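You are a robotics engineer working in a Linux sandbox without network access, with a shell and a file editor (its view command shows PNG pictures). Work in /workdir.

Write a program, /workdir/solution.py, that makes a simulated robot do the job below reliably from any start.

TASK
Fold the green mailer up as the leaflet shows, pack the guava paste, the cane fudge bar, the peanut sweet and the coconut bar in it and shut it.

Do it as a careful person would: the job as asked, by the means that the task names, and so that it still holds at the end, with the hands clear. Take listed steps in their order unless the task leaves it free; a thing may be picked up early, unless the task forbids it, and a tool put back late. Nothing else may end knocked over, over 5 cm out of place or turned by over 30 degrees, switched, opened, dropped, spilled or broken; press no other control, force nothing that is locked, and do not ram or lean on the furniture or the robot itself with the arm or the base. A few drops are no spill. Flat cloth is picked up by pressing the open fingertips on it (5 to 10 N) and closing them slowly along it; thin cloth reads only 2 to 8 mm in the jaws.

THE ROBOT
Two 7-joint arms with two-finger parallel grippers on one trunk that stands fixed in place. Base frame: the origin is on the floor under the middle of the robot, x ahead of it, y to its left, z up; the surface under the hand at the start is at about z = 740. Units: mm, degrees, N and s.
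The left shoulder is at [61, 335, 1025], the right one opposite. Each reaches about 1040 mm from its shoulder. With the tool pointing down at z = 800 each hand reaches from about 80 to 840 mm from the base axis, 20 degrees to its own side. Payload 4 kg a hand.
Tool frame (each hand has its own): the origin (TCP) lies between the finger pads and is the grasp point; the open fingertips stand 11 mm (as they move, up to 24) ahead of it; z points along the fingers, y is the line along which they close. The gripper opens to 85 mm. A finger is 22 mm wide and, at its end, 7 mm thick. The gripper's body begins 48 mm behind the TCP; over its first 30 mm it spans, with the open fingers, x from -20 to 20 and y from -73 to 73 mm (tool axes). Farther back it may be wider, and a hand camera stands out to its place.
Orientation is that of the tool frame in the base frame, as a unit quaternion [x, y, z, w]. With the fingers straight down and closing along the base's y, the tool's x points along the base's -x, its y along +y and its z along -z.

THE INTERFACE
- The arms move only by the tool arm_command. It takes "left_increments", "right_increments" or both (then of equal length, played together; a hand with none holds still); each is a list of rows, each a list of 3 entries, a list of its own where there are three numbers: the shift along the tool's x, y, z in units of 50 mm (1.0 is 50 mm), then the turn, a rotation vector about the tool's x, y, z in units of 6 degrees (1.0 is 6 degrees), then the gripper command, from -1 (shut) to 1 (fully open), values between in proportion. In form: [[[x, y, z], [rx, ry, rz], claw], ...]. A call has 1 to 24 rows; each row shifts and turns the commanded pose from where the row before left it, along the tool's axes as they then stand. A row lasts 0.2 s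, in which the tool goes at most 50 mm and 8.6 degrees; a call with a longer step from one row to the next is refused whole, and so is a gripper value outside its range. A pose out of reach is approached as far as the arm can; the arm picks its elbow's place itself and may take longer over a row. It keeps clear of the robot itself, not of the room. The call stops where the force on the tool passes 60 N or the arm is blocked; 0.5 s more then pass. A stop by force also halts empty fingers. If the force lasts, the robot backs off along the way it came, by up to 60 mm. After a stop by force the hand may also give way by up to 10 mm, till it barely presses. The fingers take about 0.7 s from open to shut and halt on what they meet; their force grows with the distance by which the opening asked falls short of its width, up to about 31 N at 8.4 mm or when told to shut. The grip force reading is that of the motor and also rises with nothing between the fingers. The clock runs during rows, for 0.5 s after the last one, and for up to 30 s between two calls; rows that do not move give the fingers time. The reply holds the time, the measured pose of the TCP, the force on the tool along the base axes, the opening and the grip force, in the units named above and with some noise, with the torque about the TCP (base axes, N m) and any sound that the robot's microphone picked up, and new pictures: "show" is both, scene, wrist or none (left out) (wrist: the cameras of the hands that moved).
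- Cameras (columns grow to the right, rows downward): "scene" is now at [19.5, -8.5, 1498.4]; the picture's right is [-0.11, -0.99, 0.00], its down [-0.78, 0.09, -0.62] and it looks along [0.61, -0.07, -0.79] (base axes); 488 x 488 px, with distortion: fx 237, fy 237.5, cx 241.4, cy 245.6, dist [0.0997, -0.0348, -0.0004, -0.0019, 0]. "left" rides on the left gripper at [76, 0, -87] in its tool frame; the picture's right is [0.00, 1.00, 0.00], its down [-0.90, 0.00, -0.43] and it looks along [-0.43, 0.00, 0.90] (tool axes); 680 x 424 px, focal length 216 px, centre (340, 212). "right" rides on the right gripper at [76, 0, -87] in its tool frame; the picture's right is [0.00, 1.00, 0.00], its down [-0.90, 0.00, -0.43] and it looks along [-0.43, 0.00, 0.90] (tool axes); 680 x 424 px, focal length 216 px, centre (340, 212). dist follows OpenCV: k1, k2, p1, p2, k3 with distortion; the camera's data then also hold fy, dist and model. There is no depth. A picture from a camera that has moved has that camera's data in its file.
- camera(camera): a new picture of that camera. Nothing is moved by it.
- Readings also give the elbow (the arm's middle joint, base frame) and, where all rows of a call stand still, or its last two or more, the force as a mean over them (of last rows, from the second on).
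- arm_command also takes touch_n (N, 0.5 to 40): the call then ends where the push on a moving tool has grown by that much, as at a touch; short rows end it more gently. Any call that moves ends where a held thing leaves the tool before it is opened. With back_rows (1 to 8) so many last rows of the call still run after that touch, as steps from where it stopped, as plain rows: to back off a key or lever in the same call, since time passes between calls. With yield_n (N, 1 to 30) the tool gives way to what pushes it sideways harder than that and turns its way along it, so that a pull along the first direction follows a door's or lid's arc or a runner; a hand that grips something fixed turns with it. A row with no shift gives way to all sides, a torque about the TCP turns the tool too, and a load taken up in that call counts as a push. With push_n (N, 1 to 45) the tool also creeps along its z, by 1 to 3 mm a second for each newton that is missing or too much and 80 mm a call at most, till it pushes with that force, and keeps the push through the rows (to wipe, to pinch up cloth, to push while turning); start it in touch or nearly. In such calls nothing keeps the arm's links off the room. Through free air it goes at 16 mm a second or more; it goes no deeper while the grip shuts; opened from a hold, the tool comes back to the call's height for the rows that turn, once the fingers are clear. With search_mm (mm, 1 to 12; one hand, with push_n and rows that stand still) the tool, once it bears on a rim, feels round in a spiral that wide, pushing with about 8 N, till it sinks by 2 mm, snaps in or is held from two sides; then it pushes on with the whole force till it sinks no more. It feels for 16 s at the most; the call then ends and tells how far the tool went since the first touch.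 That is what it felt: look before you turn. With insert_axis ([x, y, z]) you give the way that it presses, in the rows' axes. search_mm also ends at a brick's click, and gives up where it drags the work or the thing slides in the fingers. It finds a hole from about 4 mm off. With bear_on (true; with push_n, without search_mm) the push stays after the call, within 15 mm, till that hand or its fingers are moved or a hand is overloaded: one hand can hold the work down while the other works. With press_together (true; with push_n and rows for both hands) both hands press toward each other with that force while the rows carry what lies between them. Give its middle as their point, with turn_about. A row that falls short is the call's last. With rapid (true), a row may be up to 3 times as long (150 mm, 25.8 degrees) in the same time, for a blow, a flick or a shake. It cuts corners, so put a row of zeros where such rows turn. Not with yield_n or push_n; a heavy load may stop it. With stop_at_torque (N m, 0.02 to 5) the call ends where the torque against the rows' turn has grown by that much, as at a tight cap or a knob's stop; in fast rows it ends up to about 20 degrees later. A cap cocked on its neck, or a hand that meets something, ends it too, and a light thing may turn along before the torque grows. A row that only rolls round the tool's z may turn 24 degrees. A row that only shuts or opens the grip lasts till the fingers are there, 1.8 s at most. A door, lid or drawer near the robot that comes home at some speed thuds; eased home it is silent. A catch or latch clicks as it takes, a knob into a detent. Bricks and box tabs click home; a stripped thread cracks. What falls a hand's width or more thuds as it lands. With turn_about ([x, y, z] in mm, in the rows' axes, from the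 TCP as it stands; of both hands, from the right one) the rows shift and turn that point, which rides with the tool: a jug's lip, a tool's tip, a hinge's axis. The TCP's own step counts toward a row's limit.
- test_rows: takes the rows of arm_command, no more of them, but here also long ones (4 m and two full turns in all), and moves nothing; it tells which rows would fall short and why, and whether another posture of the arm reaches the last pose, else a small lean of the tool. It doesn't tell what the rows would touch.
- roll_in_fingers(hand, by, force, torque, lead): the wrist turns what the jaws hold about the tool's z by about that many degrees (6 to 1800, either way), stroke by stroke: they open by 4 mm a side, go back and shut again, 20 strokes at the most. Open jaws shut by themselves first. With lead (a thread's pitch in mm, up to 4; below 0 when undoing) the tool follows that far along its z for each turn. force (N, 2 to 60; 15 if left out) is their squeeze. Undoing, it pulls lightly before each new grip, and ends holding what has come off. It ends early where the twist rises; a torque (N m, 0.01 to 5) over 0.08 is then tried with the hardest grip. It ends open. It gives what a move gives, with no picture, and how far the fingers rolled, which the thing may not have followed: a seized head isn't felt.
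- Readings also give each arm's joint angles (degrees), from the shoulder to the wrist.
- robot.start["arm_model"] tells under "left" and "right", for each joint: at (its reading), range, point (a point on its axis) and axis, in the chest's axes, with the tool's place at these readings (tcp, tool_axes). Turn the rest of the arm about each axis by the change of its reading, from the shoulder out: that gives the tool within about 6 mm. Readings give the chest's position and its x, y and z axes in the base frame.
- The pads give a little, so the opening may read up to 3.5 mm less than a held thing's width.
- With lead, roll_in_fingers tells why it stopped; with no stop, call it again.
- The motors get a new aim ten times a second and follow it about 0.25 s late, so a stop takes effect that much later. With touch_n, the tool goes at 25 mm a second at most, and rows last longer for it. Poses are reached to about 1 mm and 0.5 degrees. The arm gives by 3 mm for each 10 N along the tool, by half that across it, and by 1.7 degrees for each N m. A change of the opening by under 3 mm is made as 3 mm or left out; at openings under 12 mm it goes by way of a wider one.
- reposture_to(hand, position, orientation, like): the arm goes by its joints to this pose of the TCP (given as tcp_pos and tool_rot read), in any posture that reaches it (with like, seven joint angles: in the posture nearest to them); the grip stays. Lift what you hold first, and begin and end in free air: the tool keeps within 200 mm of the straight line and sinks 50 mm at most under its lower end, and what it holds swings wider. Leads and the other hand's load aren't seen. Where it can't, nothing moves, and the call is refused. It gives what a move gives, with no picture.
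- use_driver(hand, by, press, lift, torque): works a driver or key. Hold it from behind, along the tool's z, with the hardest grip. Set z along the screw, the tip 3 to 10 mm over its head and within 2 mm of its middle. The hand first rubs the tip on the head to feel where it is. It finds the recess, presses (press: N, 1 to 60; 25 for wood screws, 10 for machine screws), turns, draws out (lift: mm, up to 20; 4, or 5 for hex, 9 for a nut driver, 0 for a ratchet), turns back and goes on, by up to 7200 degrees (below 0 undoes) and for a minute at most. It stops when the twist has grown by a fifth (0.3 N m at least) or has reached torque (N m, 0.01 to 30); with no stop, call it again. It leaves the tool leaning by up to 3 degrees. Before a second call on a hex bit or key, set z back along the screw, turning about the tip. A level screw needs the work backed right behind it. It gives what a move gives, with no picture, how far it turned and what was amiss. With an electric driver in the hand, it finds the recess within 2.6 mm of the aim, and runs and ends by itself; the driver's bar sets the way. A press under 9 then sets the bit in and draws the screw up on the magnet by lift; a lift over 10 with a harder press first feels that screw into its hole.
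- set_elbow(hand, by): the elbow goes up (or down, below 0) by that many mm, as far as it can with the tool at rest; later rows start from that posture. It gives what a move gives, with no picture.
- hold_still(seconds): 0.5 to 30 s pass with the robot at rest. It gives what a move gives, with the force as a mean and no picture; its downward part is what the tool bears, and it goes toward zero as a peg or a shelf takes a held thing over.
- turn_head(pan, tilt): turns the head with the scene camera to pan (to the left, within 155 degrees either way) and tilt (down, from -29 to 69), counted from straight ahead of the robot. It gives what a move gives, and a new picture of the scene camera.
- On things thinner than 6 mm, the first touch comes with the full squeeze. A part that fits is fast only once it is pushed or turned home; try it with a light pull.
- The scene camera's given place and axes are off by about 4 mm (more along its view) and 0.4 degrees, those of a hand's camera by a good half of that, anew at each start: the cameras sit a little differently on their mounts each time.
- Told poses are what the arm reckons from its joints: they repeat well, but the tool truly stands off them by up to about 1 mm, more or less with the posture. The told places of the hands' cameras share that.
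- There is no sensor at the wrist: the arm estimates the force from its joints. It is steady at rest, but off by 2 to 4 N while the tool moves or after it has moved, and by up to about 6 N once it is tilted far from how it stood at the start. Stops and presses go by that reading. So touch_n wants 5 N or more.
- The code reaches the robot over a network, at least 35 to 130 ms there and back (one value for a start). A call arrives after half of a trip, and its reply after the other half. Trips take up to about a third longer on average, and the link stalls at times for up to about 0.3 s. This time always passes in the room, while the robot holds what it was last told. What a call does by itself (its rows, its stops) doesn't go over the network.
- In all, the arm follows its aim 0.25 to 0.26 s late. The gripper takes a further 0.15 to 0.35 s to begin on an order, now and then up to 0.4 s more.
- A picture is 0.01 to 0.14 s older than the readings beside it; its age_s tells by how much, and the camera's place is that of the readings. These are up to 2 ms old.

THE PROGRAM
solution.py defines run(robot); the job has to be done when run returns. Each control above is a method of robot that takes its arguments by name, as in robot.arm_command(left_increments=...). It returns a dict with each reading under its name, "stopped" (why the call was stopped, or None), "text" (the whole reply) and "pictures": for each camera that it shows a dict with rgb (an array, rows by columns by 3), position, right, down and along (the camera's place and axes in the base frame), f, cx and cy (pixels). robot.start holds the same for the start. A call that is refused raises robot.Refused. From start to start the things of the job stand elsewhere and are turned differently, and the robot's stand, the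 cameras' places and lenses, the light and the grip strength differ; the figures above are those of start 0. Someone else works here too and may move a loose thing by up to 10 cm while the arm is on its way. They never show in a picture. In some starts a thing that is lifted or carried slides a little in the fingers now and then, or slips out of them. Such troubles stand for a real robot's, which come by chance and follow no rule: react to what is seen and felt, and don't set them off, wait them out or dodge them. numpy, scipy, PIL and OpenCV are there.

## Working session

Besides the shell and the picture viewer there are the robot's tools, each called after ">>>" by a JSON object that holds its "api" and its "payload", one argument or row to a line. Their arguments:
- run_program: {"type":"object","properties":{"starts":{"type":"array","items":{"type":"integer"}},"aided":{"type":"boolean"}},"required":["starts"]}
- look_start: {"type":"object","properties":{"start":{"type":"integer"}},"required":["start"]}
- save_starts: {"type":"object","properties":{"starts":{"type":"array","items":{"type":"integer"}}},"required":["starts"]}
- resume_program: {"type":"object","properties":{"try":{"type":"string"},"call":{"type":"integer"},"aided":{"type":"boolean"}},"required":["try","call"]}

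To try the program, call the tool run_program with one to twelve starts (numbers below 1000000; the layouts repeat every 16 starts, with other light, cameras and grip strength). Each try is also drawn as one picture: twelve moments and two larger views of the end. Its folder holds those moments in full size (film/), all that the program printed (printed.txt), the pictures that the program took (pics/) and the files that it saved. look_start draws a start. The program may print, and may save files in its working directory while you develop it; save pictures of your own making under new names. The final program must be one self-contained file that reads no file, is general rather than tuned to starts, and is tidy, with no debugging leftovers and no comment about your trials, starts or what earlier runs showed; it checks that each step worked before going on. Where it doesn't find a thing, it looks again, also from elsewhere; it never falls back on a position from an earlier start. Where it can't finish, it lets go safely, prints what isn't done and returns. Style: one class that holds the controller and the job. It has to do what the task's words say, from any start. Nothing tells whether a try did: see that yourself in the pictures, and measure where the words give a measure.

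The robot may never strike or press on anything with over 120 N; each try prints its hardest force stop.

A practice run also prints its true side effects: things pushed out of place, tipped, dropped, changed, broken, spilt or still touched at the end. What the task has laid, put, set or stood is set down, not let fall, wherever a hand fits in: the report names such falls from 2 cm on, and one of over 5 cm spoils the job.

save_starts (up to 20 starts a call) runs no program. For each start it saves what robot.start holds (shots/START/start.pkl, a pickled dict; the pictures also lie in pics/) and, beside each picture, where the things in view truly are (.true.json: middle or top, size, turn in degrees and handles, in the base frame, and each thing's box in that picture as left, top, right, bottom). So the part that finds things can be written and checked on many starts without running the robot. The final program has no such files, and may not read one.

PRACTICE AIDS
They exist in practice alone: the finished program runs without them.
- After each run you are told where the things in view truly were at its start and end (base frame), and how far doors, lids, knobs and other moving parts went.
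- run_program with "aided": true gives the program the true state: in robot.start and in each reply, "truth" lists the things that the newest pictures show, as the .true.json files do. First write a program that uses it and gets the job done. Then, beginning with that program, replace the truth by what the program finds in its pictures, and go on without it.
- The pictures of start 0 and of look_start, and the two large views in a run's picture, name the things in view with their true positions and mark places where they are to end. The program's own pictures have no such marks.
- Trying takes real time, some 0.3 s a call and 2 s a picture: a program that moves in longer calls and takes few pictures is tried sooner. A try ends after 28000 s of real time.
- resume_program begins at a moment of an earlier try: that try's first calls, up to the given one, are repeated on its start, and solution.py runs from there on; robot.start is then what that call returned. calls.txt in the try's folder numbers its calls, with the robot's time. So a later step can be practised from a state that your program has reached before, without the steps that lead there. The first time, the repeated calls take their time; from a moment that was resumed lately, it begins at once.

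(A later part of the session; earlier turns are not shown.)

```bash
cd /workdir && cat src/c_vision.py src/d_vision2.py; cat dev/aid.py; cat tmp/rep.py; ls runs | tail -30
```

```text
    # ---------------------------------------------------------------- pictures

    def picture(self, camera):
        return self.view(camera, self.robot.camera(camera=camera)['pictures'][camera])

    @staticmethod
    def view(camera, picture):
        """A picture with its camera's data and with what in it is green card and what is table."""
        rgb = np.asarray(picture['rgb'], np.float32)
        red, green, blue = cv2.split(cv2.GaussianBlur(rgb, (0, 0), 0.8))
        tint = (green - red) / (green + red + 12)
        wood = (tint < -0.04) & (red > blue + 14)
        return dict(camera=camera, rgb=rgb, place=np.array(picture['position'], float),
                    axes=np.array([picture['right'], picture['down'], picture['along']], float),
                    focal=np.array([picture['f'], picture.get('fy', picture['f'])], float),
                    centre=np.array([picture['cx'], picture['cy']]) - 0.5, lens=picture.get('dist'),
                    contrast=rgb[..., 1] - rgb[..., 0],
                    green=((tint > 0.06) & (green > blue + 2)).astype(np.float32),
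                    wood=wood.astype(np.float32), table=np.median(rgb[wood] if wood.any() else rgb[0], 0))

    def project(self, view, points, mount=None):
        """Pixels and depths of points. mount: how the camera sits off its told place (mm) and axes (degrees)."""
        mount = self.mount[view['camera']] if mount is None else mount
        local = ((points - view['place']) @ view['axes'].T - mount[:3]) @ cv2.Rodrigues(np.radians(mount[3:]))[0]
        depth = local[..., 2]
        x, y = np.moveaxis(np.clip(local[..., :2] / np.maximum(depth, 1)[..., None], -20, 20), -1, 0)
        if view['lens'] is not None:
            k1, k2, p1, p2, k3 = view['lens']
            r = np.minimum(x * x + y * y, 2.5)
            gain = 1 + r * (k1 + r * (k2 + r * k3))
            x, y = x * gain + 2 * p1 * x * y + p2 * (r + 2 * x * x), y * gain + p1 * (r + 2 * y * y) + 2 * p2 * x * y
        pixels = np.stack([x, y], -1) * view['focal'] + view['centre']
        return pixels, depth

    @staticmethod
    def read(image, pixels):
        """The image's values at an array (rows, columns, 2) of pixels, zero outside it."""
        return cv2.remap(image, pixels.astype(np.float32), None, cv2.INTER_LINEAR)

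    def from_above(self, view, layer, xs, ys, height):
        """A layer of the view, laid on a level plane: rows along xs, columns along ys."""
        grid = np.stack(np.broadcast_arrays(xs[:, None], ys[None], TABLE + height), -1)
        pixels, depth = self.project(view, grid)
        pixels[depth < 10] = -9
        return self.read(view[layer], pixels)

    # ---------------------------------------------------------------- finding the mailer

    @staticmethod
    def samples():
        """Points along the panels' outlines (panel, point, outward normal) and on their faces (panel, point)."""
        rim, face = [], []
        for index, (*_, outline) in enumerate(PANELS.values()):
            corners = np.array(outline, float)
            for a, b in zip(corners, np.roll(corners, -1, 0)):
                length = np.linalg.norm(b - a)
                normal = np.array([b[1] - a[1], a[0] - b[0]]) / length
                normal *= np.sign(normal @ (a - corners.mean(0)))
                count = int(length // 5) + 1
                rim += [(index, *(a + (b - a) * (i + 0.5) / count), 0, *normal, 0) for i in range(count)]
            contour = corners.astype(np.float32)
            face += [(index, u, v, 0) for u in range(-209, 212, 22) for v in range(-99, 269, 22)
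                     if cv2.pointPolygonTest(contour, (u, v), True) > 2]
        rim, face = np.array(rim), np.array(face, float)
        return (rim[:, 0].astype(int), rim[:, 1:4], rim[:, 4:]), (face[:, 0].astype(int), face[:, 1:])

    @staticmethod
    def fold(box, angles):
        """Turn and shift of each panel, for a box pose (x, y, yaw) and the creases' angles."""
        placed = {'base': (rot(UP, box[2]), np.array([box[0], box[1], TABLE + SKIN]))}
        for name, (parent, point, axis, _) in list(PANELS.items())[1:]:
            turn, shift = placed[parent]
            bend, point = rot([*axis, 0], angles[name]), np.array([*point, 0.0])
            placed[name] = turn @ bend, shift + turn @ (point - bend @ point)
        return [np.array(part) for part in zip(*placed.values())]

    def outline(self, folded, pick=slice(None)):
        """Points of the panels' outlines, and the outward normals there."""
        panel, point, normal = (part[pick] for part in self.rim)
        turn, shift = folded[0][panel], folded[1][panel]
        return np.einsum('nij,nj->ni', turn, point + 0.5 * normal) + shift, np.einsum('nij,nj->ni', turn, normal)

    def silhouette(self, view, folded):
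        pixels, depth = self.project(view, self.outline(folded)[0])
        mask = np.zeros(view['green'].shape, np.uint8)
        for index in range(len(PANELS)):
            corners = pixels[(self.rim[0] == index) & (depth > 10)]
            if len(corners) > 2:
                cv2.fillPoly(mask, [np.round(corners * 8).astype(np.int32)], 1, shift=3)
        return mask

    def match(self, view, folded, window):
        """Where the picture turns from green to wood, within window mm of the expected silhouette."""
        points, normals = self.outline(folded)
        pixels, depth = self.project(view, points)
        along = np.cross(folded[0][self.rim[0]][:, :, 2], normals)
        across = (self.project(view, points + along)[0] - pixels) @ [[0, 1], [-1, 0]]
        across /= np.linalg.norm(across, axis=1)[:, None] + 1e-9
        across *= np.sign(np.sum(across * (self.project(view, points + normals)[0] - pixels), 1))[:, None]
        covered = self.read(self.silhouette(view, folded), pixels[:, None] + across[:, None] * [[-2.5], [2], [4]])
        pick = np.flatnonzero((depth > 40) & (covered[:, 0] > 0) & (covered[:, 1:].max(1) == 0))
        if not len(pick):
            return pick, pixels[pick], across[pick], depth[pick]
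        pixels, across, scale = pixels[pick], across[pick], depth[pick] / view['focal'][0]
        offsets = np.arange(-30, 30.1, 0.5)
        line = pixels[:, None] + across[:, None] * offsets[:, None]
        inside = np.float32([[0, 1, 1, 1, 1, 0, 0, 0, 0, 0, 0, 0, 0]]) / 4
        contrast = self.read(view['contrast'], line)
        step = cv2.filter2D(contrast, -1, np.float32([[1, 2, 3, 3, 2, 0, -2, -3, -3, -2, -1]]) / 11)
        clear = ((cv2.filter2D(self.read(view['green'], line), -1, inside) > 0.6)
                 & (cv2.filter2D(self.read(view['wood'], line), -1, inside[:, ::-1]) > 0.6))
        far = np.abs(offsets) / np.clip(window / scale, 2, 26)[:, None]
        peak = (step >= np.roll(step, 1, 1)) & (step > np.roll(step, -1, 1))
        score = step * (clear & peak & (far < 1)) * (1 - 0.5 * far)
        rows = np.flatnonzero(score.max(1) > 8)
        best = score.argmax(1)[rows]
        before, at, after = (step[rows, best + i] for i in (-1, 0, 1))
        offset = offsets[best] + 0.25 * (before - after) / (before - 2 * at + after)
        return pick[rows], pixels[rows] + across[rows] * offset[:, None], across[rows], scale[rows]

    def fit(self, views, loose=(), calibrate=False):
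        """Fit the box pose and the loose creases to the green outline. Returns how uncertain the pose is left (mm).

        To calibrate is to fit the cameras' mounts as well, adding to what earlier pictures told of them.
        """
        cameras = CAMERAS if calibrate else ()
        spread = np.r_[10, 10, 5, [6] * len(loose), np.repeat([MOUNT_SPREAD[camera] for camera in cameras], 3)]
        prior = np.r_[self.box, [self.angles[name] for name in loose],
                      np.ravel([self.mount[camera] for camera in cameras])]
        known = block_diag(np.eye(3 + len(loose)), *[self.mount_certainty] * calibrate)

        def unpack(x):
            mounts = dict(zip(cameras, x[3 + len(loose):].reshape(-1, 6)))
            return x[:3], {**self.angles, **dict(zip(loose, x[3:]))}, {**self.mount, **mounts}

        def misses(x):
            box, angles, mounts = unpack(x)
            folded, parts = self.fold(box, angles), []
            for view, (pick, seen, across, scale) in zip(views, matches):
                pixels = self.project(view, self.outline(folded, pick)[0], mounts[view['camera']])[0]
                parts.append(np.sum((pixels - seen) * across, 1) * scale / np.hypot(0.6, 0.4 * scale))
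            return np.concatenate(parts)

        x = prior.copy()
        for window in (14, 8, 5, 3):
            box, angles, self.mount = unpack(x)
            matches = [self.match(view, self.fold(box, angles), window) for view in views]
            miss = misses(x)
            slope = np.array([(misses(x + 0.01 * spread * unit) - miss) / 0.01 for unit in np.eye(len(x))]).T
            change = np.zeros(len(x))
            for softness in np.geomspace(window, window / 3, 6):
                weight = 0.25 / (1 + ((miss + slope @ change) / softness) ** 2) ** 2
                normal = slope.T @ (slope * weight[:, None]) + known
                change = -np.linalg.solve(normal, slope.T @ (weight * miss) + known @ ((x - prior) / spread))
            x += change * spread
        self.box, self.angles, self.mount = unpack(x)
        variance = np.linalg.inv(normal)
        if calibrate:
            self.mount_certainty = np.linalg.inv(variance[-18:, -18:])
        return np.max(np.sqrt(np.diag(variance))[:3] * spread[:3] * [1, 1, 2])

    def cover(self, views, boxes):
        """For each box pose, the shares of the card's area that the views show as green and as wood."""
        turn, shift = self.fold(np.zeros(3), self.angles)
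        panel, point = self.face
        u, v, z = (np.einsum('nij,nj->ni', turn[panel], point) + shift[panel]).T
        x, y, yaw = np.asarray(boxes).T[:, :, None]
        x, y = x + u * cosd(yaw) - v * sind(yaw), y + u * sind(yaw) + v * cosd(yaw)
        points = np.stack(np.broadcast_arrays(x, y, z), -1)
        shares = np.zeros((2, len(points)))
        for view in views:
            pixels, depth = self.project(view, points)
            pixels[depth < 10] = -9
            shares += [self.read(view[layer], pixels).mean(1) for layer in ('green', 'wood')]
        return shares / len(views)

    def search(self, views, span, turn):
        """Coarse to fine search for the box pose, within span mm and turn degrees of the one believed."""
        for shift_step, turn_step in ((span / 6, min(8, turn / 3)), (span / 24, 2.5), (2.5, 1)):
            shifts = np.arange(-span, span + 0.1, shift_step)
            grid = np.stack(np.meshgrid(shifts, shifts, np.arange(-turn, turn + 0.1, turn_step)), -1).reshape(-1, 3)
            green, wood = self.cover(views, self.box + grid)
            self.box = self.box + grid[np.argmax(green - wood - 1e-5 * np.abs(grid).sum(1))]
            span, turn = shift_step * 1.25, turn_step * 1.25

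    def likeliest(self, views, name, candidates):
        """The angle of a crease as believed, unless one of the candidates explains the pictures clearly better."""
        values = []
        for view in views:
            pixel_area = (np.linalg.norm(view['place'] - self.at(0, 0, 30)) / view['focal'][0]) ** 2
            value = 1.4 * view['green'] - 0.6 * view['wood'] - 0.4
            values.append(value * min(pixel_area, 3))
        candidates, scores = [self.angles[name], *candidates], []
        for angle in candidates:
            folded = self.fold(self.box, {**self.angles, name: angle})
            scores.append(sum(value[self.silhouette(view, folded) > 0].sum() for view, value in zip(views, values)))
        scores[0] += 400
        return candidates[int(np.argmax(scores))]

    def look(self, *hands, check=()):
        """Find the mailer anew with the head's and these hands' cameras, and measure the creases to check."""
        views = [self.picture(camera) for camera in ('scene', *(HANDS[k] for k in hands))]
        loose = [name for name, angle in self.angles.items() if name in ('front', 'back', 'lid') and angle > 20]
        if self.angles['back'] > 20:
            loose = list(dict.fromkeys([*loose, 'lid', ('wing', 1), ('wing', -1)]))
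        start, fits = (self.box, self.angles), []
        for turn in (0, 40, 180):
            self.box, self.angles = start[0], dict(start[1])
            if turn:
                self.search(views, 132, turn)
            if not fits or self.off(fits[0][2]) > 7:
                doubt = self.fit(views, loose)
                for name in check:
                    self.angles[name] = self.likeliest(views, name, range(-10, 101, 10))
                if check:
                    doubt = self.fit(views, loose)
                green, wood = self.cover(views[1:], [self.box])[:, 0]  # the arms are in the head camera's way
                clear = doubt < 3 and green > 0.2 and wood < (0.25 if self.packed else 0.12) * green
                fits.append((clear, green - wood - 0.04 * bool(turn), self.box, self.angles))
            clear, _, self.box, self.angles = max(fits, key=lambda fit: fit[:2])
            if clear and turn:
                if not any(self.angles.values()):
                    self.fit(views, calibrate=True)
                return
        self.box, self.angles = start
        raise RuntimeError('the mailer is not seen clearly')

    # ---------------------------------------------------------------- finding the sweets and the table's edge

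    @staticmethod
    def wrapper(name, points, blur):
        """The light parts of a sweet's top at points in its own plane, less their mean, and which points count."""
        length, width, _, printed = SWEETS[name][:4]
        a, b = points[..., 0], points[..., 1]

        def block(half_length, half_width, offset=0.0):
            return 0.5 - 0.5 * np.tanh(np.maximum(np.abs(a) - half_length, np.abs(b - offset) - half_width) / blur)

        model, used = block(length / 2, width / 2), block(length / 2 + 7, width / 2 + 7) > 0.5
        if printed:
            model = (block(length / 2 - 2.2, width / 2 - 2.2) - block(length / 2 - 3.4, width / 2 - 3.4)
                     + 0.55 * block(25, 3.3, 3) + 0.4 * block(19, 2, -9.3))
            used = block(length / 2 + 1, width / 2 + 1) > 0.5
        return used * (model - model[used].mean()), used

    def tops(self, view, name, centre, span, step, floor):
        """The level of a sweet's top seen from above: its xs and ys, its log colours and its light parts."""
        height, printed = SWEETS[name][2:4]
        xs, ys = (c + np.arange(-s, s + 0.1) for c, s in zip(centre, span))
        top = np.log(self.from_above(view, 'rgb', xs, ys, floor + height) + 10)
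        light = cv2.GaussianBlur(top[..., 1], (0, 0), 1)
        if printed:
            light = cv2.morphologyEx(light, cv2.MORPH_TOPHAT, cv2.getStructuringElement(cv2.MORPH_ELLIPSE, (15, 15)))
            light *= 0.7 / (0.15 + cv2.blur(cv2.dilate(light, np.ones((15, 15))), (9, 9)))
        return xs[::step], ys[::step], top[::step, ::step], light[::step, ::step]

    def spot(self, view, name, centre, span, floor=0.0):
        """How well (0 to 1) the best match for a sweet within span of centre fits, and its pose (x, y, yaw)."""
        printed, *ranges = SWEETS[name][3:]
        xs, ys, top, light = self.tops(view, name, centre, np.add(span, 46), 2, floor)
        fitting = cv2.erode(cv2.blur(top.max(2), (3, 3)), np.ones((11, 11))) > np.log(42)
        tint = (cv2.blur(top, (13, 13)) - np.log(view['table'] + 10)) @ [[1, -1], [-1, 2], [0, -1]]
        for values, (low, high) in zip(np.moveaxis(tint, -1, 0), ranges):
            fitting &= (low < values) & (values < high)
        for other in list(SWEETS)[:list(SWEETS).index(name)]:
            if self.sweets.get(other) is not None and not floor:
                fitting &= np.hypot(xs[:, None] - self.sweets[other][0], ys - self.sweets[other][1]) > 20
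        grid = np.stack(np.meshgrid(*[np.arange(-46, 47, 2.0)] * 2, indexing='ij'), -1)
        yaws, scores = np.arange(0, 360 if printed else 180, 10), []
        for yaw in yaws:
            model, used = self.wrapper(name, grid @ rot(UP, yaw)[:2, :2], 2.0)
            mean, square, product = (cv2.filter2D(image, -1, kernel.astype(np.float32)) for image, kernel in
                                     ((light, used / used.sum()), (light ** 2, used / used.sum()), (light, model)))
            spread = np.sqrt((square - mean ** 2 + 0.04 ** 2) * used.sum() * np.sum(model ** 2))
            scores.append(fitting * product / spread)
        scores, found = np.array(scores)[:, 23:-23, 23:-23], [(0.0, None)]
        for _ in range(20):
            turn, i, j = np.unravel_index(np.argmax(scores), scores.shape)
            if scores[turn, i, j] < 0.3:
                break
            score, pose = self.settle(view, name, np.array([xs[i + 23], ys[j + 23], yaws[turn]]), floor)
            if fitting[np.abs(xs - pose[0]).argmin(), np.abs(ys - pose[1]).argmin()]:
                found.append((score, pose))
            alike = np.abs(wrap(yaws - yaws[turn])) <= (90 if printed else 180)
            scores[alike, max(0, i - 12):i + 13, max(0, j - 12):j + 13] = 0
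        return max(found, key=lambda match: match[0])

    def settle(self, view, name, pose, floor):
        """Refine a sweet's pose; its match is that of the worst fitting half of its top."""
        light = self.tops(view, name, pose[:2], (60, 60), 1, floor)[3]
        grid = np.stack(np.meshgrid(np.arange(-41, 41.1), np.arange(-27, 27.1)), -1)
        model, used = self.wrapper(name, grid, 1.6)

        def likeness(change, part):
            seen = self.read(light, (grid @ rot(UP, pose[2] + change[2])[:2, :2].T + change[:2] + 60)[..., ::-1])[part]
            return np.mean((seen - seen.mean()) * model[part]) / np.sqrt((seen.var() + 0.04 ** 2) * model[part].var())

        change = minimize(lambda change: -likeness(change, used), np.zeros(3), method='Nelder-Mead', options=dict(
            initial_simplex=np.vstack([np.zeros(3), np.diag([1.5, 1.5, 4])]), xatol=0.1)).x
        halves = [used & (side * grid[..., i] > 0) for i in (0, 1) for side in (1, -1)]
        return min(likeness(change, half) for half in halves), pose + change

    def sight(self, views, name, centre, span, floor=0.0):
        """The pose of a sweet in the view that shows it best, or None."""
        score, pose = max((self.spot(view, name, centre, span, floor) for view in views), key=lambda match: match[0])
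        return pose if score > (0.42 if SWEETS[name][3] else 0.6) else None

    def find_edge(self, views):
        """The table's front edge as x at y = 0 and its slope dx/dy, or None."""
        xs, ys = np.arange(300.0, 600), np.arange(-320.0, 321, 8)
        points = []
        for view in views:
            rgb = cv2.blur(self.from_above(view, 'rgb', xs, ys, 0), (1, 3))
            redness = (rgb[..., 0] - rgb[..., 2]) * (rgb[..., 0] > rgb[..., 1])
            wood = cv2.blur(self.from_above(view, 'wood', xs, ys, 0), (1, 25))
            shown = self.from_above({**view, 'all': np.ones_like(view['wood'])}, 'all', xs, ys, 0) > 0.99
            bare = cv2.dilate(self.from_above(view, 'green', xs, ys, 0), np.ones((15, 1))) == 0
            step = np.roll(redness, -3, 0) - np.roll(redness, 3, 0)
            step *= (np.roll(wood, -16, 0) > 0.9) & np.roll(shown, 6, 0) & bare
            step[:8] = step[-30:] = 0
            step = cv2.GaussianBlur(step, (1, 7), 0)
            points += [(xs[step[:, j].argmax()], y) for j, y in enumerate(ys) if step[:, j].max() > 15]
        if len(points) < 20:
            return None
        x, y = np.array(points).T
        slopes = np.arange(-0.15, 0.15, 0.01)
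        near = max((np.abs(x - x0 - slope * y) < 2.5 for slope in slopes for x0 in xs[::2]), key=np.sum)
        return np.polyfit(y[near], x[near], 1)[::-1] if near.sum() >= 20 else None



# ======================================================================== development harness (not in the final program)
import os, sys, pickle, builtins, json, traceback
START = int(os.getcwd().split('start')[-1].split('_')[0])
def log(*a):
    with open('log.txt', 'a') as f: builtins.print(*a, file=f)
def print(*a): log('!!', *a); builtins.print(*a)
def short(n): return n if isinstance(n, str) else 'LR'[n[1] > 0] + ''.join(w[:3] for w in n[0].split())
TRUE = {'front wall': 'front', 'back wall': 'back', 'lid': 'lid', 'tuck flap': 'tuck'}
for k_, h_ in HANDS.items():
    TRUE.update({f'{h_} front ear': ('front ear', k_), f'{h_} back ear': ('back ear', k_), f'{h_} outer wall': ('outer', k_), f'{h_} wall top': ('top', k_), f'{h_} inner wall': ('inner', k_), f'{h_} lid wing': ('wing', k_)})
class Spy:
    def __init__(s, robot): s.r = robot; s.start = robot.start; s.Refused = robot.Refused; s.n = 0; s.truth = {}
    def __getattr__(s, name):
        def call(**kw):
            out = getattr(s.r, name)(**kw); s.n += 1
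            for t in out.get('truth') or []: s.truth[t['name']] = t
            if name != 'camera':
                for l in out['text'].split('\n'):
                    if l and not l.startswith(('left_', 'right_', 'time_s', 'chest', 'head', 'left joints', 'right joints')): log('    >>', l)
                with open('joints.txt', 'a') as f: builtins.print(json.dumps([s.job.where()] + [[out[h + '_tcp_pos'], out[h + '_tool_rot'], out[h + '_joint angles']] for h in ('left', 'right')]), file=f)
            return out
        return call
class Dev(Job):
    KEEP = ('aim', 'grip', 'mount', 'mount_certainty', 'box', 'angles', 'sweets', 'packed', 'edge', 'clicks', 'table_views')
    def __init__(s, robot):
        spy = Spy(robot); spy.job = s; super().__init__(spy); s.sur = type(robot).__name__ == 'Sim'; s.raw = robot; s.nlook = 0; s.n0 = 0; s.first = 0; s.last = 99; s.shots = []
    def where(s):
        f = sys._getframe(1)
        while f and (f.f_code.co_name in ('call', 'where', 'move', 'move_both', 'wait', 'reposture', 'look', '<genexpr>', 'picture', 'watch', 'sight', 'travel', 'carry', '<listcomp>')): f = f.f_back
        return f'{f.f_code.co_name}:{f.f_lineno}'
    def move_both(s, ways, *a, **kw):
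        try: return super().move_both(ways, *a, **kw)
        finally:
            L = s.state; o = []; f = lambda v: ','.join(f'{x:.0f}' for x in v); A = s.axes().T
            for k in ways:
                h = HANDS[k]; p, R = s.pose(k); e = A @ (p - s.aim[k][0]); F = A @ L[h + '_force']; an = np.linalg.norm(Rotation.from_matrix(R @ s.aim[k][1].T).as_rotvec(degrees=True))
                t = (f' e={f(e)} F={f(F)}' if np.abs(e).max() > 2.6 or np.abs(F).max() > 5.5 else '') + (f' a={an:.0f}' if an > 2.5 else '') + (f" w={L[h + '_gripper_width']}/{L[h + '_gripper_force']:.0f}N" if abs(s.width(k) - s.grip[k]) > 1.1 else '')
                if t: o.append(h[0].upper() + t)
            log(f"[{s.where()}] {L['time_s']}", *o)
    def picture(s, camera):
        r = s.robot.camera(camera=camera); s.shots.append((camera, r['pictures'][camera])); return s.view(camera, r['pictures'][camera])
    def dump(s, tag, **more):
        if not s.sur: pickle.dump(dict(tag=tag, t=s.state['time_s'], shots=s.shots, truth=dict(s.robot.truth), mount=s.mount, after=(s.box, dict(s.angles)), **more), open(f'look{s.nlook:02}.pkl', 'wb'))
        s.nlook += 1; s.shots = []
    def compare(s, tag, check=()):
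        T = s.robot.truth; b = T.get('green mailer'); o = [f'{s.box[0]:.1f},{s.box[1]:.1f},{s.box[2]:.1f}']
        if b: o.append(f"err {s.box[0] - b['centre'][0]:.1f},{s.box[1] - b['centre'][1]:.1f},{wrap(s.box[2] - b['yaw']):.1f}" + (f" tilt {b['tilt']}" if b['tilt'] > .5 else ''))
        for n, key in TRUE.items():
            t = T.get('green mailer ' + n); mine = s.angles[key]
            if t and (abs(t['now'] - mine) > (4 if isinstance(key, str) else 17) or key in check) or not t and not b and (key in check or key in ('front', 'back')): o.append(f"{short(key)}={mine:.0f}" + (f"/{t['now']:.0f}" if t else ''))
        if s.shots: o.append('gw %.2f,%.3f' % tuple(s.cover([s.view(*x) for x in s.shots], [s.box])[:, 0]))
        log(f'  {tag}#{s.nlook}', *o)
    def look(s, *hands, check=()):
        s.robot.truth = {}; s.shots = []; before = (s.box, dict(s.angles))
        try: return super().look(*hands, check=check)
        finally: s.compare('look ' + s.where().split(':')[0], check); s.dump('look', before=before, check=check)
    def survey(s):
        try: super().survey()
        finally: s.compare('survey'); log('   edge', np.round(s.edge, 3) if s.edge is not None else None, *[np.round(m, 1).tolist() for m in s.mount.values()]); s.dump('survey')
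    def sight(s, views, name, centre, span, floor=0.):
        best = max((s.spot(v, name, centre, span, floor) for v in views), key=lambda m: m[0]); t = s.robot.truth.get(name); p = best[1]
        if s.sur: return np.array([*t['centre'][:2], t['yaw']], float) if (np.abs(np.array(t['centre'][:2]) - centre) <= span).all() else None
        spot = s.spot; s.spot = lambda *a: best
        try: out = super().sight(views[:1], name, centre, span, floor)
        finally: del s.spot
        log(f'  sight#{s.nlook}', name[:5], f'{best[0]:.2f}', 'NONE' if out is None else '', '' if p is None else f'{p[0]:.0f},{p[1]:.0f},{p[2]:.0f}' + (f" err {p[0] - t['centre'][0]:.1f},{p[1] - t['centre'][1]:.1f},{wrap(p[2] - t['yaw'], 180):.0f} z{t['centre'][2]:.0f}" if t else ''))
        if len(views) == 1: s.dump('sight', name=name, args=(centre, span, floor))
        return out
    def attempt(s, what, step):
        i = [w for w, _ in s.steps()].index(what)
        if i < s.first: return True
        if i > s.last: return False
        log(f"== step {i} {what} call {s.n0 + s.robot.n} t={s.state['time_s']}")
        pickle.dump(({k: getattr(s, k, None) for k in s.KEEP}, s.n0 + s.robot.n), open(f'step{i}.pkl', 'wb'))
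        if s.sur: s.raw.save(f'sim{i}.pkl')
        ok = super().attempt(what, step)
        if s.sur: s.raw.snap(what[-22:])
        return ok
    def withdraw(s):
        log('   TRUE', *[f"{short(TRUE[t['name'][13:]])}={t['now']:.0f}" if 'now' in t else f"{t['name'][:5]}{t['centre']}{t['yaw']}" for c in CAMERAS for t in s.robot.camera(camera=c).get('truth') or [] if 'centre' in t or 'now' in t][:22])
        if GIVE_UP: raise SystemExit
        super().withdraw()
    def resume(s, folder, i):
        kept, s.n0 = pickle.load(open(f'/workdir/{folder}/step{i}.pkl', 'rb')); s.__dict__.update(kept); s.first = i
        log('resumed', [np.round(s.pose(k)[0] - s.aim[k][0], 1).tolist() for k in HANDS])
GIVE_UP = False
def run(robot):
    j = Dev(robot)
    try: plan(j)
    except SystemExit: pass
    except Exception: log(traceback.format_exc()); raise
def plan(j): j.work()
import sys,re,glob
for r in sorted(glob.glob(f'runs/{sys.argv[1]}_start*/')):
    L=open(r+'log.txt').read().split('\n'); o=[]
    ts=[(l.split()[2],float(l.split('t=')[1])) for l in L if l.startswith('== step')]
    n=lambda w:sum(l.startswith('['+w) for l in L)
    for l in L:
        if 'Trouble' in l or 'Not done' in l or 'NONE' in l or 'Trace' in l: o.append(l.strip()[:110])
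        elif '>>' in l and 'click' not in l and 'stops so far' not in l: o.append(l.strip()[:70])
        m=re.search(r'(look|survey|sight).* err ([-\d.]+),([-\d.]+),([-\d.]+)',l)
        if m and 'NONE' not in l and (max(abs(float(m[2])),abs(float(m[3])))>(4.5 if m[1]=='sight' else 2.5) or abs(float(m[4]))>(3 if m[1]=='sight' else 1.3)): o.append(l.strip()[:110])
        m=re.match(r'\[(\w+):\d+\].*F=(-?\d+),(-?\d+),(-?\d+)',l)
        if m and m[1] not in('press','drag','slide','seat','withdraw','go_home') and max(abs(int(x)) for g in re.findall(r'F=(-?\d+),(-?\d+),(-?\d+)',l) for x in g)>=float(sys.argv[2] if len(sys.argv)>2 else 16) and not (m[1] in('back_wall','close_lid')): o.append(l.strip()[:90])
    print('--',r[5:-1],'pos %.0f s'%(ts[2][1]-ts[1][1]) if len(ts)>2 else '','slides',sum('look slide' in l for l in L),'shifts',n('shift_sweet')//2,'scans',n('scan')//3,'ovh',sum('look overhang' in l for l in L),'sq',sum('look square' in l for l in L), [l.split('look ')[1] for l in L if 'look shut' in l][-1:] )
    for x in o: print('     ',x)
033_start109
033_start110
033_start111
033_start112
033_start113
033_start114
033_start115
033_start116
033_start117
033_start118
033_start119
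034_start1001
034_start1002
034_start1003
034_start1004
034_start1005
034_start1006
034_start1007
034_start1008
034_start120
034_start121
034_start122
034_start123
035_start1005
036_start1005
037_start1004
038_start1004
039_start1007
040_start1007
041_start1004
```

```bash
cd /workdir && sed -i 's/(0.25 if self.packed else 0.12)/(0.35 if self.packed else 0.12)/' src/c_vision.py && ./mk.sh dev/aid.py && python3 -c "import solution" && awk 'length>120' src/*.py | wc -l
```

```text
Traceback (most recent call last):
  File "<string>", line 1, in <module>
    import solution
  File "/workdir/solution.py", line 1404, in <module>
    START = int(os.getcwd().split('start')[-1].split('_')[0])
ValueError: invalid literal for int() with base 10: '/workdir'
```

>>> {"api": "run_program", "payload": {
  "starts": [1003,1007,1004,1005,120,123,124,125,126,127,128,129],
  "aided": true
}}

```text
start 1003: the program ran to its end; ended at 735 s after 413 calls; force stops 0; side effects: none; picture: runs/042_start1003/film.png
truly, at the start (base frame, mm): green mailer middle [570.0, -106.0, 741.0], turned -111.0 degrees; guava paste middle [833.0, 140.0, 750.0], turned -118.0 degrees; green mailer inside top [574.0, -107.0, 743.0], turned -111.0 degrees; cane fudge bar middle [632.0, 192.0, 750.0], turned -99.0 degrees; peanut sweet middle [635.0, -471.0, 749.0], turned -76.0 degrees; coconut bar middle [829.0, -419.0, 749.0], turned 19.0 degrees; green mailer right inner wall middle [503.0, -280.0, 741.0], turned to 0.0 degrees (shut 90.0, open 0.0); green mailer left front ear middle [535.0, 30.0, 741.0], turned to -0.0 degrees (shut 90.0, open 0.0); green mailer right wall top middle [514.0, -250.0, 741.0], turned to 0.0 degrees (shut 90.0, open 0.0); green mailer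 left inner wall middle [638.0, 68.0, 741.0], turned to 0.0 degrees (shut 90.0, open 0.0); green mailer left wall top middle [626.0, 39.0, 741.0], turned to 0.0 degrees (shut 90.0, open 0.0); green mailer right outer wall middle [526.0, -220.0, 741.0], turned to -0.0 degrees (shut 90.0, open 0.0); green mailer right back ear middle [605.0, -241.0, 741.0], turned to 0.0 degrees (shut 90.0, open 0.0); green mailer left outer wall middle [615.0, 8.0, 741.0], turned to -0.0 degrees (shut 90.0, open 0.0); green mailer right front ear middle [453.0, -182.0, 741.0], turned to -0.0 degrees (shut 90.0, open 0.0); green mailer right lid wing middle [687.0, -262.0, 741.0], turned to 0.0 degrees (shut 90.0, open 0.0)
truly, at the end (base frame, mm): green mailer right wall top middle [595.0, -90.0, 799.0], turned to 92.9 degrees (shut 90.0, open 0.0); green mailer left wall top middle [591.0, 91.0, 800.0], turned to 87.5 degrees (shut 90.0, open 0.0); green mailer right outer wall middle [596.0, -93.0, 771.0], turned to 89.5 degrees (shut 90.0, open 0.0); green mailer left outer wall middle [591.0, 94.0, 771.0], turned to 89.5 degrees (shut 90.0, open 0.0); green mailer right lid wing middle [596.0, -82.0, 776.0], turned to 88.9 degrees (shut 90.0, open 0.0); green mailer left lid wing middle [592.0, 83.0, 776.0], turned to 88.9 degrees (shut 90.0, open 0.0); green mailer right inner wall middle [595.0, -86.0, 771.0], turned to 86.4 degrees (shut 90.0, open 0.0); green mailer left inner wall middle [591.0, 87.0, 771.0], turned to 91.8 degrees (shut 90.0, open 0.0); green mailer lid middle [594.0, 0.0, 797.0], turned to 91.5 degrees (shut 90.0, open 0.0); green mailer back wall middle [647.0, 2.0, 771.0], turned to 91.0 degrees (shut 90.0, open 0.0); green mailer front wall middle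 [539.0, -1.0, 770.0], turned to 89.3 degrees (shut 90.0, open 0.0); green mailer tuck flap middle [542.0, -1.0, 769.0], turned to 88.1 degrees (shut 90.0, open 0.0)
truly, parts that move: green mailer right inner wall turns from 90 (shut) to 0 (open) degrees: 0 at the start, 0 to 106.9 on the way, 86.4 at the end; green mailer left front ear turns from 90 (shut) to 0 (open) degrees: -0 at the start, -19 to 169.8 on the way, 89.5 at the end; green mailer right wall top turns from 90 (shut) to 0 (open) degrees: 0 at the start, 0 to 99.1 on the way, 92.9 at the end; green mailer left inner wall turns from 90 (shut) to 0 (open) degrees: 0 at the start, 0 to 109.9 on the way, 91.8 at the end; green mailer left wall top turns from 90 (shut) to 0 (open) degrees: 0 at the start, 0 to 95.1 on the way, 87.5 at the end; green mailer right outer wall turns from 90 (shut) to 0 (open) degrees: -0 at the start, -0 to 90.5 on the way, 89.5 at the end; green mailer right back ear turns from 90 (shut) to 0 (open) degrees: 0 at the start, -27.5 to 168 on the way, 89.5 at the end; green mailer left outer wall turns from 90 (shut) to 0 (open) degrees: -0 at the start, -0 to 90.6 on the way, 89.5 at the end
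The mailer is folded, packed and shut.

start 1007: the program ran to its end; ended at 670 s after 389 calls; force stops 0; side effects: none; picture: runs/042_start1007/film.png
truly, at the start (base frame, mm): green mailer middle [541.0, 6.0, 741.0], turned -79.0 degrees; guava paste middle [537.0, 399.0, 750.0], turned -30.0 degrees; green mailer inside top [545.0, 7.0, 743.0], turned -79.0 degrees; cane fudge bar middle [763.0, 331.0, 750.0], turned 125.0 degrees; peanut sweet middle [688.0, -266.0, 749.0], turned -7.0 degrees; coconut bar middle [482.0, -349.0, 749.0], turned 2.0 degrees; green mailer left inner wall middle [505.0, 189.0, 741.0], turned to 0.0 degrees (shut 90.0, open 0.0); green mailer right inner wall middle [577.0, -177.0, 741.0], turned to 0.0 degrees (shut 90.0, open 0.0); green mailer right front ear middle [483.0, -121.0, 741.0], turned to -0.0 degrees (shut 90.0, open 0.0); green mailer left wall top middle [511.0, 158.0, 741.0], turned to 0.0 degrees (shut 90.0, open 0.0); green mailer right wall top middle [571.0, -146.0, 741.0], turned to 0.0 degrees (shut 90.0, open 0.0); green mailer right outer wall middle [564.0, -114.0, 741.0], turned to -0.0 degrees (shut 90.0, open 0.0); green mailer left outer wall middle [518.0, 126.0, 741.0], turned to -0.0 degrees (shut 90.0, open 0.0); green mailer left front ear middle [439.0, 102.0, 741.0], turned to -0.0 degrees (shut 90.0, open 0.0); green mailer left back ear middle [599.0, 133.0, 741.0], turned to 0.0 degrees (shut 90.0, open 0.0); green mailer right back ear middle [643.0, -90.0, 741.0], turned to 0.0 degrees (shut 90.0, open 0.0)
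truly, at the end (base frame, mm): green mailer right wall top middle [598.0, -90.0, 800.0], turned to 90.0 degrees (shut 90.0, open 0.0); green mailer left wall top middle [592.0, 90.0, 799.0], turned to 91.6 degrees (shut 90.0, open 0.0); green mailer right outer wall middle [598.0, -94.0, 771.0], turned to 89.5 degrees (shut 90.0, open 0.0); green mailer left outer wall middle [592.0, 93.0, 771.0], turned to 89.5 degrees (shut 90.0, open 0.0); green mailer right lid wing middle [599.0, -83.0, 776.0], turned to 88.9 degrees (shut 90.0, open 0.0); green mailer left lid wing middle [593.0, 82.0, 776.0], turned to 88.9 degrees (shut 90.0, open 0.0); green mailer right inner wall middle [598.0, -87.0, 771.0], turned to 89.3 degrees (shut 90.0, open 0.0); green mailer left inner wall middle [592.0, 86.0, 771.0], turned to 87.7 degrees (shut 90.0, open 0.0); green mailer lid middle [595.0, 0.0, 797.0], turned to 91.5 degrees (shut 90.0, open 0.0); green mailer back wall middle [648.0, 2.0, 771.0], turned to 91.0 degrees (shut 90.0, open 0.0); green mailer front wall middle [541.0, -2.0, 770.0], turned to 89.3 degrees (shut 90.0, open 0.0); green mailer tuck flap middle [544.0, -2.0, 769.0], turned to 88.0 degrees (shut 90.0, open 0.0); clothes brush middle [560.0, -620.0, 755.0], turned -82.0 degrees
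truly, parts that move: green mailer left inner wall turns from 90 (shut) to 0 (open) degrees: 0 at the start, 0 to 108.5 on the way, 87.7 at the end; green mailer right inner wall turns from 90 (shut) to 0 (open) degrees: 0 at the start, 0 to 108.4 on the way, 89.3 at the end; green mailer right front ear turns from 90 (shut) to 0 (open) degrees: -0 at the start, -27.6 to 172 on the way, 89.5 at the end; green mailer left wall top turns from 90 (shut) to 0 (open) degrees: 0 at the start, 0 to 96.8 on the way, 91.6 at the end; green mailer right wall top turns from 90 (shut) to 0 (open) degrees: 0 at the start, 0 to 98.9 on the way, 90 at the end; green mailer right outer wall turns from 90 (shut) to 0 (open) degrees: -0 at the start, -0 to 90.4 on the way, 89.5 at the end; green mailer left outer wall turns from 90 (shut) to 0 (open) degrees: -0 at the start, -0 to 90.5 on the way, 89.5 at the end; green mailer left front ear turns from 90 (shut) to 0 (open) degrees: -0 at the start, -27.6 to 170.3 on the way, 89.5 at the end
The mailer is folded, packed and shut.

start 1004: the program ran to its end; ended at 783 s after 548 calls; force stops 0; side effects: none; picture: runs/042_start1004/film.png
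truly, at the start (base frame, mm): green mailer middle [676.0, -17.0, 741.0], turned 64.0 degrees; guava paste middle [493.0, 349.0, 750.0], turned -164.0 degrees; green mailer inside top [672.0, -15.0, 743.0], turned 64.0 degrees; cane fudge bar middle [612.0, 362.0, 750.0], turned -180.0 degrees; peanut sweet middle [726.0, -359.0, 749.0], turned -144.0 degrees; coconut bar middle [580.0, -304.0, 749.0], turned 105.0 degrees; green mailer right lid wing middle [572.0, 148.0, 741.0], turned to 0.0 degrees (shut 90.0, open 0.0); green mailer tuck flap middle [458.0, 88.0, 741.0], turned to -0.0 degrees (shut 90.0, open 0.0); green mailer lid middle [528.0, 54.0, 741.0], turned to -0.0 degrees (shut 90.0, open 0.0); green mailer right back ear middle [652.0, 121.0, 741.0], turned to 0.0 degrees (shut 90.0, open 0.0); green mailer left inner wall middle [594.0, -185.0, 741.0], turned to 0.0 degrees (shut 90.0, open 0.0); green mailer left wall top middle [608.0, -157.0, 741.0], turned to 0.0 degrees (shut 90.0, open 0.0); green mailer left back ear middle [553.0, -84.0, 741.0], turned to 0.0 degrees (shut 90.0, open 0.0); green mailer back wall middle [601.0, 19.0, 741.0], turned to -0.0 degrees (shut 90.0, open 0.0); green mailer left outer wall middle [622.0, -127.0, 741.0], turned to -0.0 degrees (shut 90.0, open 0.0); green mailer left lid wing middle [482.0, -38.0, 741.0], turned to 0.0 degrees (shut 90.0, open 0.0)
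truly, at the end (base frame, mm): green mailer right wall top middle [593.0, -89.0, 799.0], turned to 93.6 degrees (shut 90.0, open 0.0); green mailer left wall top middle [588.0, 92.0, 800.0], turned to 85.5 degrees (shut 90.0, open 0.0); green mailer right outer wall middle [593.0, -92.0, 771.0], turned to 89.5 degrees (shut 90.0, open 0.0); green mailer left outer wall middle [588.0, 95.0, 771.0], turned to 89.5 degrees (shut 90.0, open 0.0); green mailer right lid wing middle [594.0, -81.0, 776.0], turned to 88.9 degrees (shut 90.0, open 0.0); green mailer left lid wing middle [589.0, 84.0, 776.0], turned to 88.9 degrees (shut 90.0, open 0.0); green mailer right inner wall middle [593.0, -85.0, 771.0], turned to 85.7 degrees (shut 90.0, open 0.0); green mailer left inner wall middle [589.0, 88.0, 772.0], turned to 93.8 degrees (shut 90.0, open 0.0); green mailer lid middle [591.0, 1.0, 797.0], turned to 91.5 degrees (shut 90.0, open 0.0); green mailer back wall middle [644.0, 3.0, 771.0], turned to 91.0 degrees (shut 90.0, open 0.0); green mailer front wall middle [537.0, 0.0, 770.0], turned to 89.3 degrees (shut 90.0, open 0.0); green mailer tuck flap middle [540.0, 0.0, 769.0], turned to 88.1 degrees (shut 90.0, open 0.0); clothes brush middle [560.0, -620.0, 755.0], turned -82.0 degrees
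truly, parts that move: green mailer right lid wing turns from 90 (shut) to 0 (open) degrees: 0 at the start, 0 to 92.4 on the way, 88.9 at the end; green mailer tuck flap turns from 90 (shut) to 0 (open) degrees: -0 at the start, -0 to 112.2 on the way, 88.1 at the end; green mailer lid turns from 90 (shut) to 0 (open) degrees: -0 at the start, -10.1 to 91.5 on the way, 91.5 at the end; green mailer right back ear turns from 90 (shut) to 0 (open) degrees: 0 at the start, -26.5 to 170.9 on the way, 89.5 at the end; green mailer left inner wall turns from 90 (shut) to 0 (open) degrees: 0 at the start, 0 to 109.3 on the way, 93.8 at the end; green mailer left wall top turns from 90 (shut) to 0 (open) degrees: 0 at the start, 0 to 93.3 on the way, 85.5 at the end; green mailer left back ear turns from 90 (shut) to 0 (open) degrees: 0 at the start, -26.5 to 169.6 on the way, 89.5 at the end; green mailer back wall turns from 90 (shut) to 0 (open) degrees: -0 at the start, -0.3 to 145.8 on the way, 91 at the end
The mailer is folded, packed and shut.

start 1005: the program ran to its end; ended at 657 s after 407 calls; force stops 0; side effects: none; picture: runs/042_start1005/film.png
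truly, at the start (base frame, mm): green mailer middle [543.0, -45.0, 741.0], turned -76.0 degrees; guava paste middle [697.0, 325.0, 750.0], turned 16.0 degrees; green mailer inside top [546.0, -44.0, 743.0], turned -76.0 degrees; cane fudge bar middle [565.0, 278.0, 750.0], turned 42.0 degrees; peanut sweet middle [735.0, -254.0, 749.0], turned 109.0 degrees; coconut bar middle [631.0, -357.0, 749.0], turned 172.0 degrees; green mailer right front ear middle [491.0, -175.0, 741.0], turned to -0.0 degrees (shut 90.0, open 0.0); green mailer right wall top middle [580.0, -195.0, 741.0], turned to 0.0 degrees (shut 90.0, open 0.0); green mailer right inner wall middle [587.0, -226.0, 741.0], turned to 0.0 degrees (shut 90.0, open 0.0); green mailer right outer wall middle [572.0, -164.0, 741.0], turned to -0.0 degrees (shut 90.0, open 0.0); green mailer left inner wall middle [498.0, 136.0, 741.0], turned to 0.0 degrees (shut 90.0, open 0.0); green mailer front wall middle [462.0, -65.0, 741.0], turned to 0.0 degrees (shut 90.0, open 0.0); green mailer left wall top middle [505.0, 106.0, 741.0], turned to 0.0 degrees (shut 90.0, open 0.0); green mailer right back ear middle [649.0, -135.0, 741.0], turned to 0.0 degrees (shut 90.0, open 0.0); green mailer left outer wall middle [513.0, 74.0, 741.0], turned to -0.0 degrees (shut 90.0, open 0.0); green mailer left back ear middle [594.0, 85.0, 741.0], turned to 0.0 degrees (shut 90.0, open 0.0)
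truly, at the end (base frame, mm): green mailer left wall top middle [594.0, 90.0, 800.0], turned to 86.5 degrees (shut 90.0, open 0.0); green mailer right wall top middle [598.0, -90.0, 800.0], turned to 88.7 degrees (shut 90.0, open 0.0); green mailer left outer wall middle [593.0, 93.0, 771.0], turned to 89.5 degrees (shut 90.0, open 0.0); green mailer right outer wall middle [598.0, -94.0, 771.0], turned to 89.5 degrees (shut 90.0, open 0.0); green mailer left lid wing middle [595.0, 82.0, 776.0], turned to 88.9 degrees (shut 90.0, open 0.0); green mailer right lid wing middle [599.0, -83.0, 776.0], turned to 88.9 degrees (shut 90.0, open 0.0); green mailer left inner wall middle [594.0, 86.0, 771.0], turned to 92.7 degrees (shut 90.0, open 0.0); green mailer right inner wall middle [598.0, -87.0, 771.0], turned to 90.5 degrees (shut 90.0, open 0.0); green mailer lid middle [596.0, 0.0, 797.0], turned to 91.5 degrees (shut 90.0, open 0.0); green mailer back wall middle [649.0, 1.0, 771.0], turned to 91.0 degrees (shut 90.0, open 0.0); green mailer front wall middle [542.0, -2.0, 770.0], turned to 89.3 degrees (shut 90.0, open 0.0); green mailer tuck flap middle [545.0, -2.0, 769.0], turned to 88.0 degrees (shut 90.0, open 0.0); leaflet middle [952.0, -51.0, 873.0], turned -86.0 degrees; clothes brush middle [560.0, -620.0, 755.0], turned -82.0 degrees
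truly, parts that move: green mailer right front ear turns from 90 (shut) to 0 (open) degrees: -0 at the start, -25.5 to 171.6 on the way, 89.5 at the end; green mailer right wall top turns from 90 (shut) to 0 (open) degrees: 0 at the start, 0 to 99.1 on the way, 88.7 at the end; green mailer right inner wall turns from 90 (shut) to 0 (open) degrees: 0 at the start, 0 to 108.8 on the way, 90.5 at the end; green mailer right outer wall turns from 90 (shut) to 0 (open) degrees: -0 at the start, -0 to 90.4 on the way, 89.5 at the end; green mailer left inner wall turns from 90 (shut) to 0 (open) degrees: 0 at the start, 0 to 109 on the way, 92.7 at the end; green mailer front wall turns from 90 (shut) to 0 (open) degrees: 0 at the start, -2.8 to 145.5 on the way, 89.3 at the end; green mailer left wall top turns from 90 (shut) to 0 (open) degrees: 0 at the start, 0 to 96.5 on the way, 86.5 at the end; green mailer right back ear turns from 90 (shut) to 0 (open) degrees: 0 at the start, -27.3 to 168.6 on the way, 89.5 at the end
The mailer is folded, packed and shut.

start 120: the program ran to its end; ended at 841 s after 482 calls; force stops 0; side effects: none; picture: runs/042_start120/film.png
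truly, at the start (base frame, mm): green mailer middle [578.0, -11.0, 741.0], turned -53.0 degrees; guava paste middle [803.0, 299.0, 750.0], turned -64.0 degrees; green mailer inside top [582.0, -8.0, 743.0], turned -53.0 degrees; cane fudge bar middle [596.0, 225.0, 750.0], turned 68.0 degrees; peanut sweet middle [599.0, -327.0, 749.0], turned 136.0 degrees; coconut bar middle [471.0, -269.0, 749.0], turned -103.0 degrees; green mailer left inner wall middle [467.0, 139.0, 741.0], turned to 0.0 degrees (shut 90.0, open 0.0); green mailer left wall top middle [486.0, 113.0, 741.0], turned to 0.0 degrees (shut 90.0, open 0.0); green mailer left back ear middle [576.0, 129.0, 741.0], turned to 0.0 degrees (shut 90.0, open 0.0); green mailer left outer wall middle [505.0, 87.0, 741.0], turned to -0.0 degrees (shut 90.0, open 0.0); green mailer left lid wing middle [649.0, 171.0, 741.0], turned to 0.0 degrees (shut 90.0, open 0.0); green mailer left front ear middle [445.0, 32.0, 741.0], turned to -0.0 degrees (shut 90.0, open 0.0); green mailer back wall middle [645.0, 39.0, 741.0], turned to -0.0 degrees (shut 90.0, open 0.0); green mailer lid middle [710.0, 88.0, 741.0], turned to -0.0 degrees (shut 90.0, open 0.0); green mailer right front ear middle [581.0, -151.0, 741.0], turned to -0.0 degrees (shut 90.0, open 0.0); green mailer front wall middle [512.0, -60.0, 741.0], turned to 0.0 degrees (shut 90.0, open 0.0)
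truly, at the end (base frame, mm): green mailer left wall top middle [592.0, 89.0, 800.0], turned to 88.9 degrees (shut 90.0, open 0.0); green mailer right wall top middle [601.0, -91.0, 799.0], turned to 93.2 degrees (shut 90.0, open 0.0); green mailer right outer wall middle [601.0, -94.0, 771.0], turned to 89.5 degrees (shut 90.0, open 0.0); green mailer left outer wall middle [592.0, 93.0, 771.0], turned to 89.5 degrees (shut 90.0, open 0.0); green mailer left lid wing middle [593.0, 81.0, 776.0], turned to 88.9 degrees (shut 90.0, open 0.0); green mailer right lid wing middle [601.0, -83.0, 776.0], turned to 88.9 degrees (shut 90.0, open 0.0); green mailer left inner wall middle [592.0, 85.0, 771.0], turned to 90.4 degrees (shut 90.0, open 0.0); green mailer right inner wall middle [600.0, -87.0, 771.0], turned to 86.1 degrees (shut 90.0, open 0.0); green mailer lid middle [597.0, -1.0, 797.0], turned to 91.5 degrees (shut 90.0, open 0.0); green mailer back wall middle [650.0, 2.0, 771.0], turned to 91.0 degrees (shut 90.0, open 0.0); green mailer front wall middle [542.0, -4.0, 770.0], turned to 89.3 degrees (shut 90.0, open 0.0); green mailer tuck flap middle [545.0, -3.0, 769.0], turned to 88.0 degrees (shut 90.0, open 0.0); leaflet middle [961.0, -52.0, 873.0], turned -91.0 degrees; clothes brush middle [560.0, -620.0, 755.0], turned -82.0 degrees
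truly, parts that move: green mailer left inner wall turns from 90 (shut) to 0 (open) degrees: 0 at the start, 0 to 108.5 on the way, 90.4 at the end; green mailer left wall top turns from 90 (shut) to 0 (open) degrees: 0 at the start, 0 to 97.7 on the way, 88.9 at the end; green mailer left back ear turns from 90 (shut) to 0 (open) degrees: 0 at the start, -27.9 to 169.2 on the way, 89.5 at the end; green mailer left outer wall turns from 90 (shut) to 0 (open) degrees: -0 at the start, -0 to 90.5 on the way, 89.5 at the end; green mailer left lid wing turns from 90 (shut) to 0 (open) degrees: 0 at the start, -0.5 to 91.8 on the way, 88.9 at the end; green mailer left front ear turns from 90 (shut) to 0 (open) degrees: -0 at the start, -25.1 to 171.2 on the way, 89.5 at the end; green mailer back wall turns from 90 (shut) to 0 (open) degrees: -0 at the start, -0.4 to 146.7 on the way, 91 at the end; green mailer lid turns from 90 (shut) to 0 (open) degrees: -0 at the start, -10.5 to 91.5 on the way, 91.5 at the end
The mailer is folded, packed and shut.

start 123: the program ran to its end; ended at 691 s after 398 calls; force stops 0; side effects: none; picture: runs/042_start123/film.png
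truly, at the start (base frame, mm): green mailer middle [570.0, -106.0, 741.0], turned -111.0 degrees; guava paste middle [833.0, 140.0, 750.0], turned -118.0 degrees; green mailer inside top [574.0, -107.0, 743.0], turned -111.0 degrees; cane fudge bar middle [632.0, 192.0, 750.0], turned -99.0 degrees; peanut sweet middle [635.0, -471.0, 749.0], turned -76.0 degrees; coconut bar middle [829.0, -419.0, 749.0], turned 19.0 degrees; green mailer right inner wall middle [503.0, -280.0, 741.0], turned to 0.0 degrees (shut 90.0, open 0.0); green mailer right wall top middle [514.0, -250.0, 741.0], turned to 0.0 degrees (shut 90.0, open 0.0); green mailer right outer wall middle [526.0, -220.0, 741.0], turned to -0.0 degrees (shut 90.0, open 0.0); green mailer right back ear middle [605.0, -241.0, 741.0], turned to 0.0 degrees (shut 90.0, open 0.0); green mailer left front ear middle [535.0, 30.0, 741.0], turned to -0.0 degrees (shut 90.0, open 0.0); green mailer right front ear middle [453.0, -182.0, 741.0], turned to -0.0 degrees (shut 90.0, open 0.0); green mailer right lid wing middle [687.0, -262.0, 741.0], turned to 0.0 degrees (shut 90.0, open 0.0); green mailer left inner wall middle [638.0, 68.0, 741.0], turned to 0.0 degrees (shut 90.0, open 0.0); green mailer left wall top middle [626.0, 39.0, 741.0], turned to 0.0 degrees (shut 90.0, open 0.0); green mailer left outer wall middle [615.0, 8.0, 741.0], turned to -0.0 degrees (shut 90.0, open 0.0)
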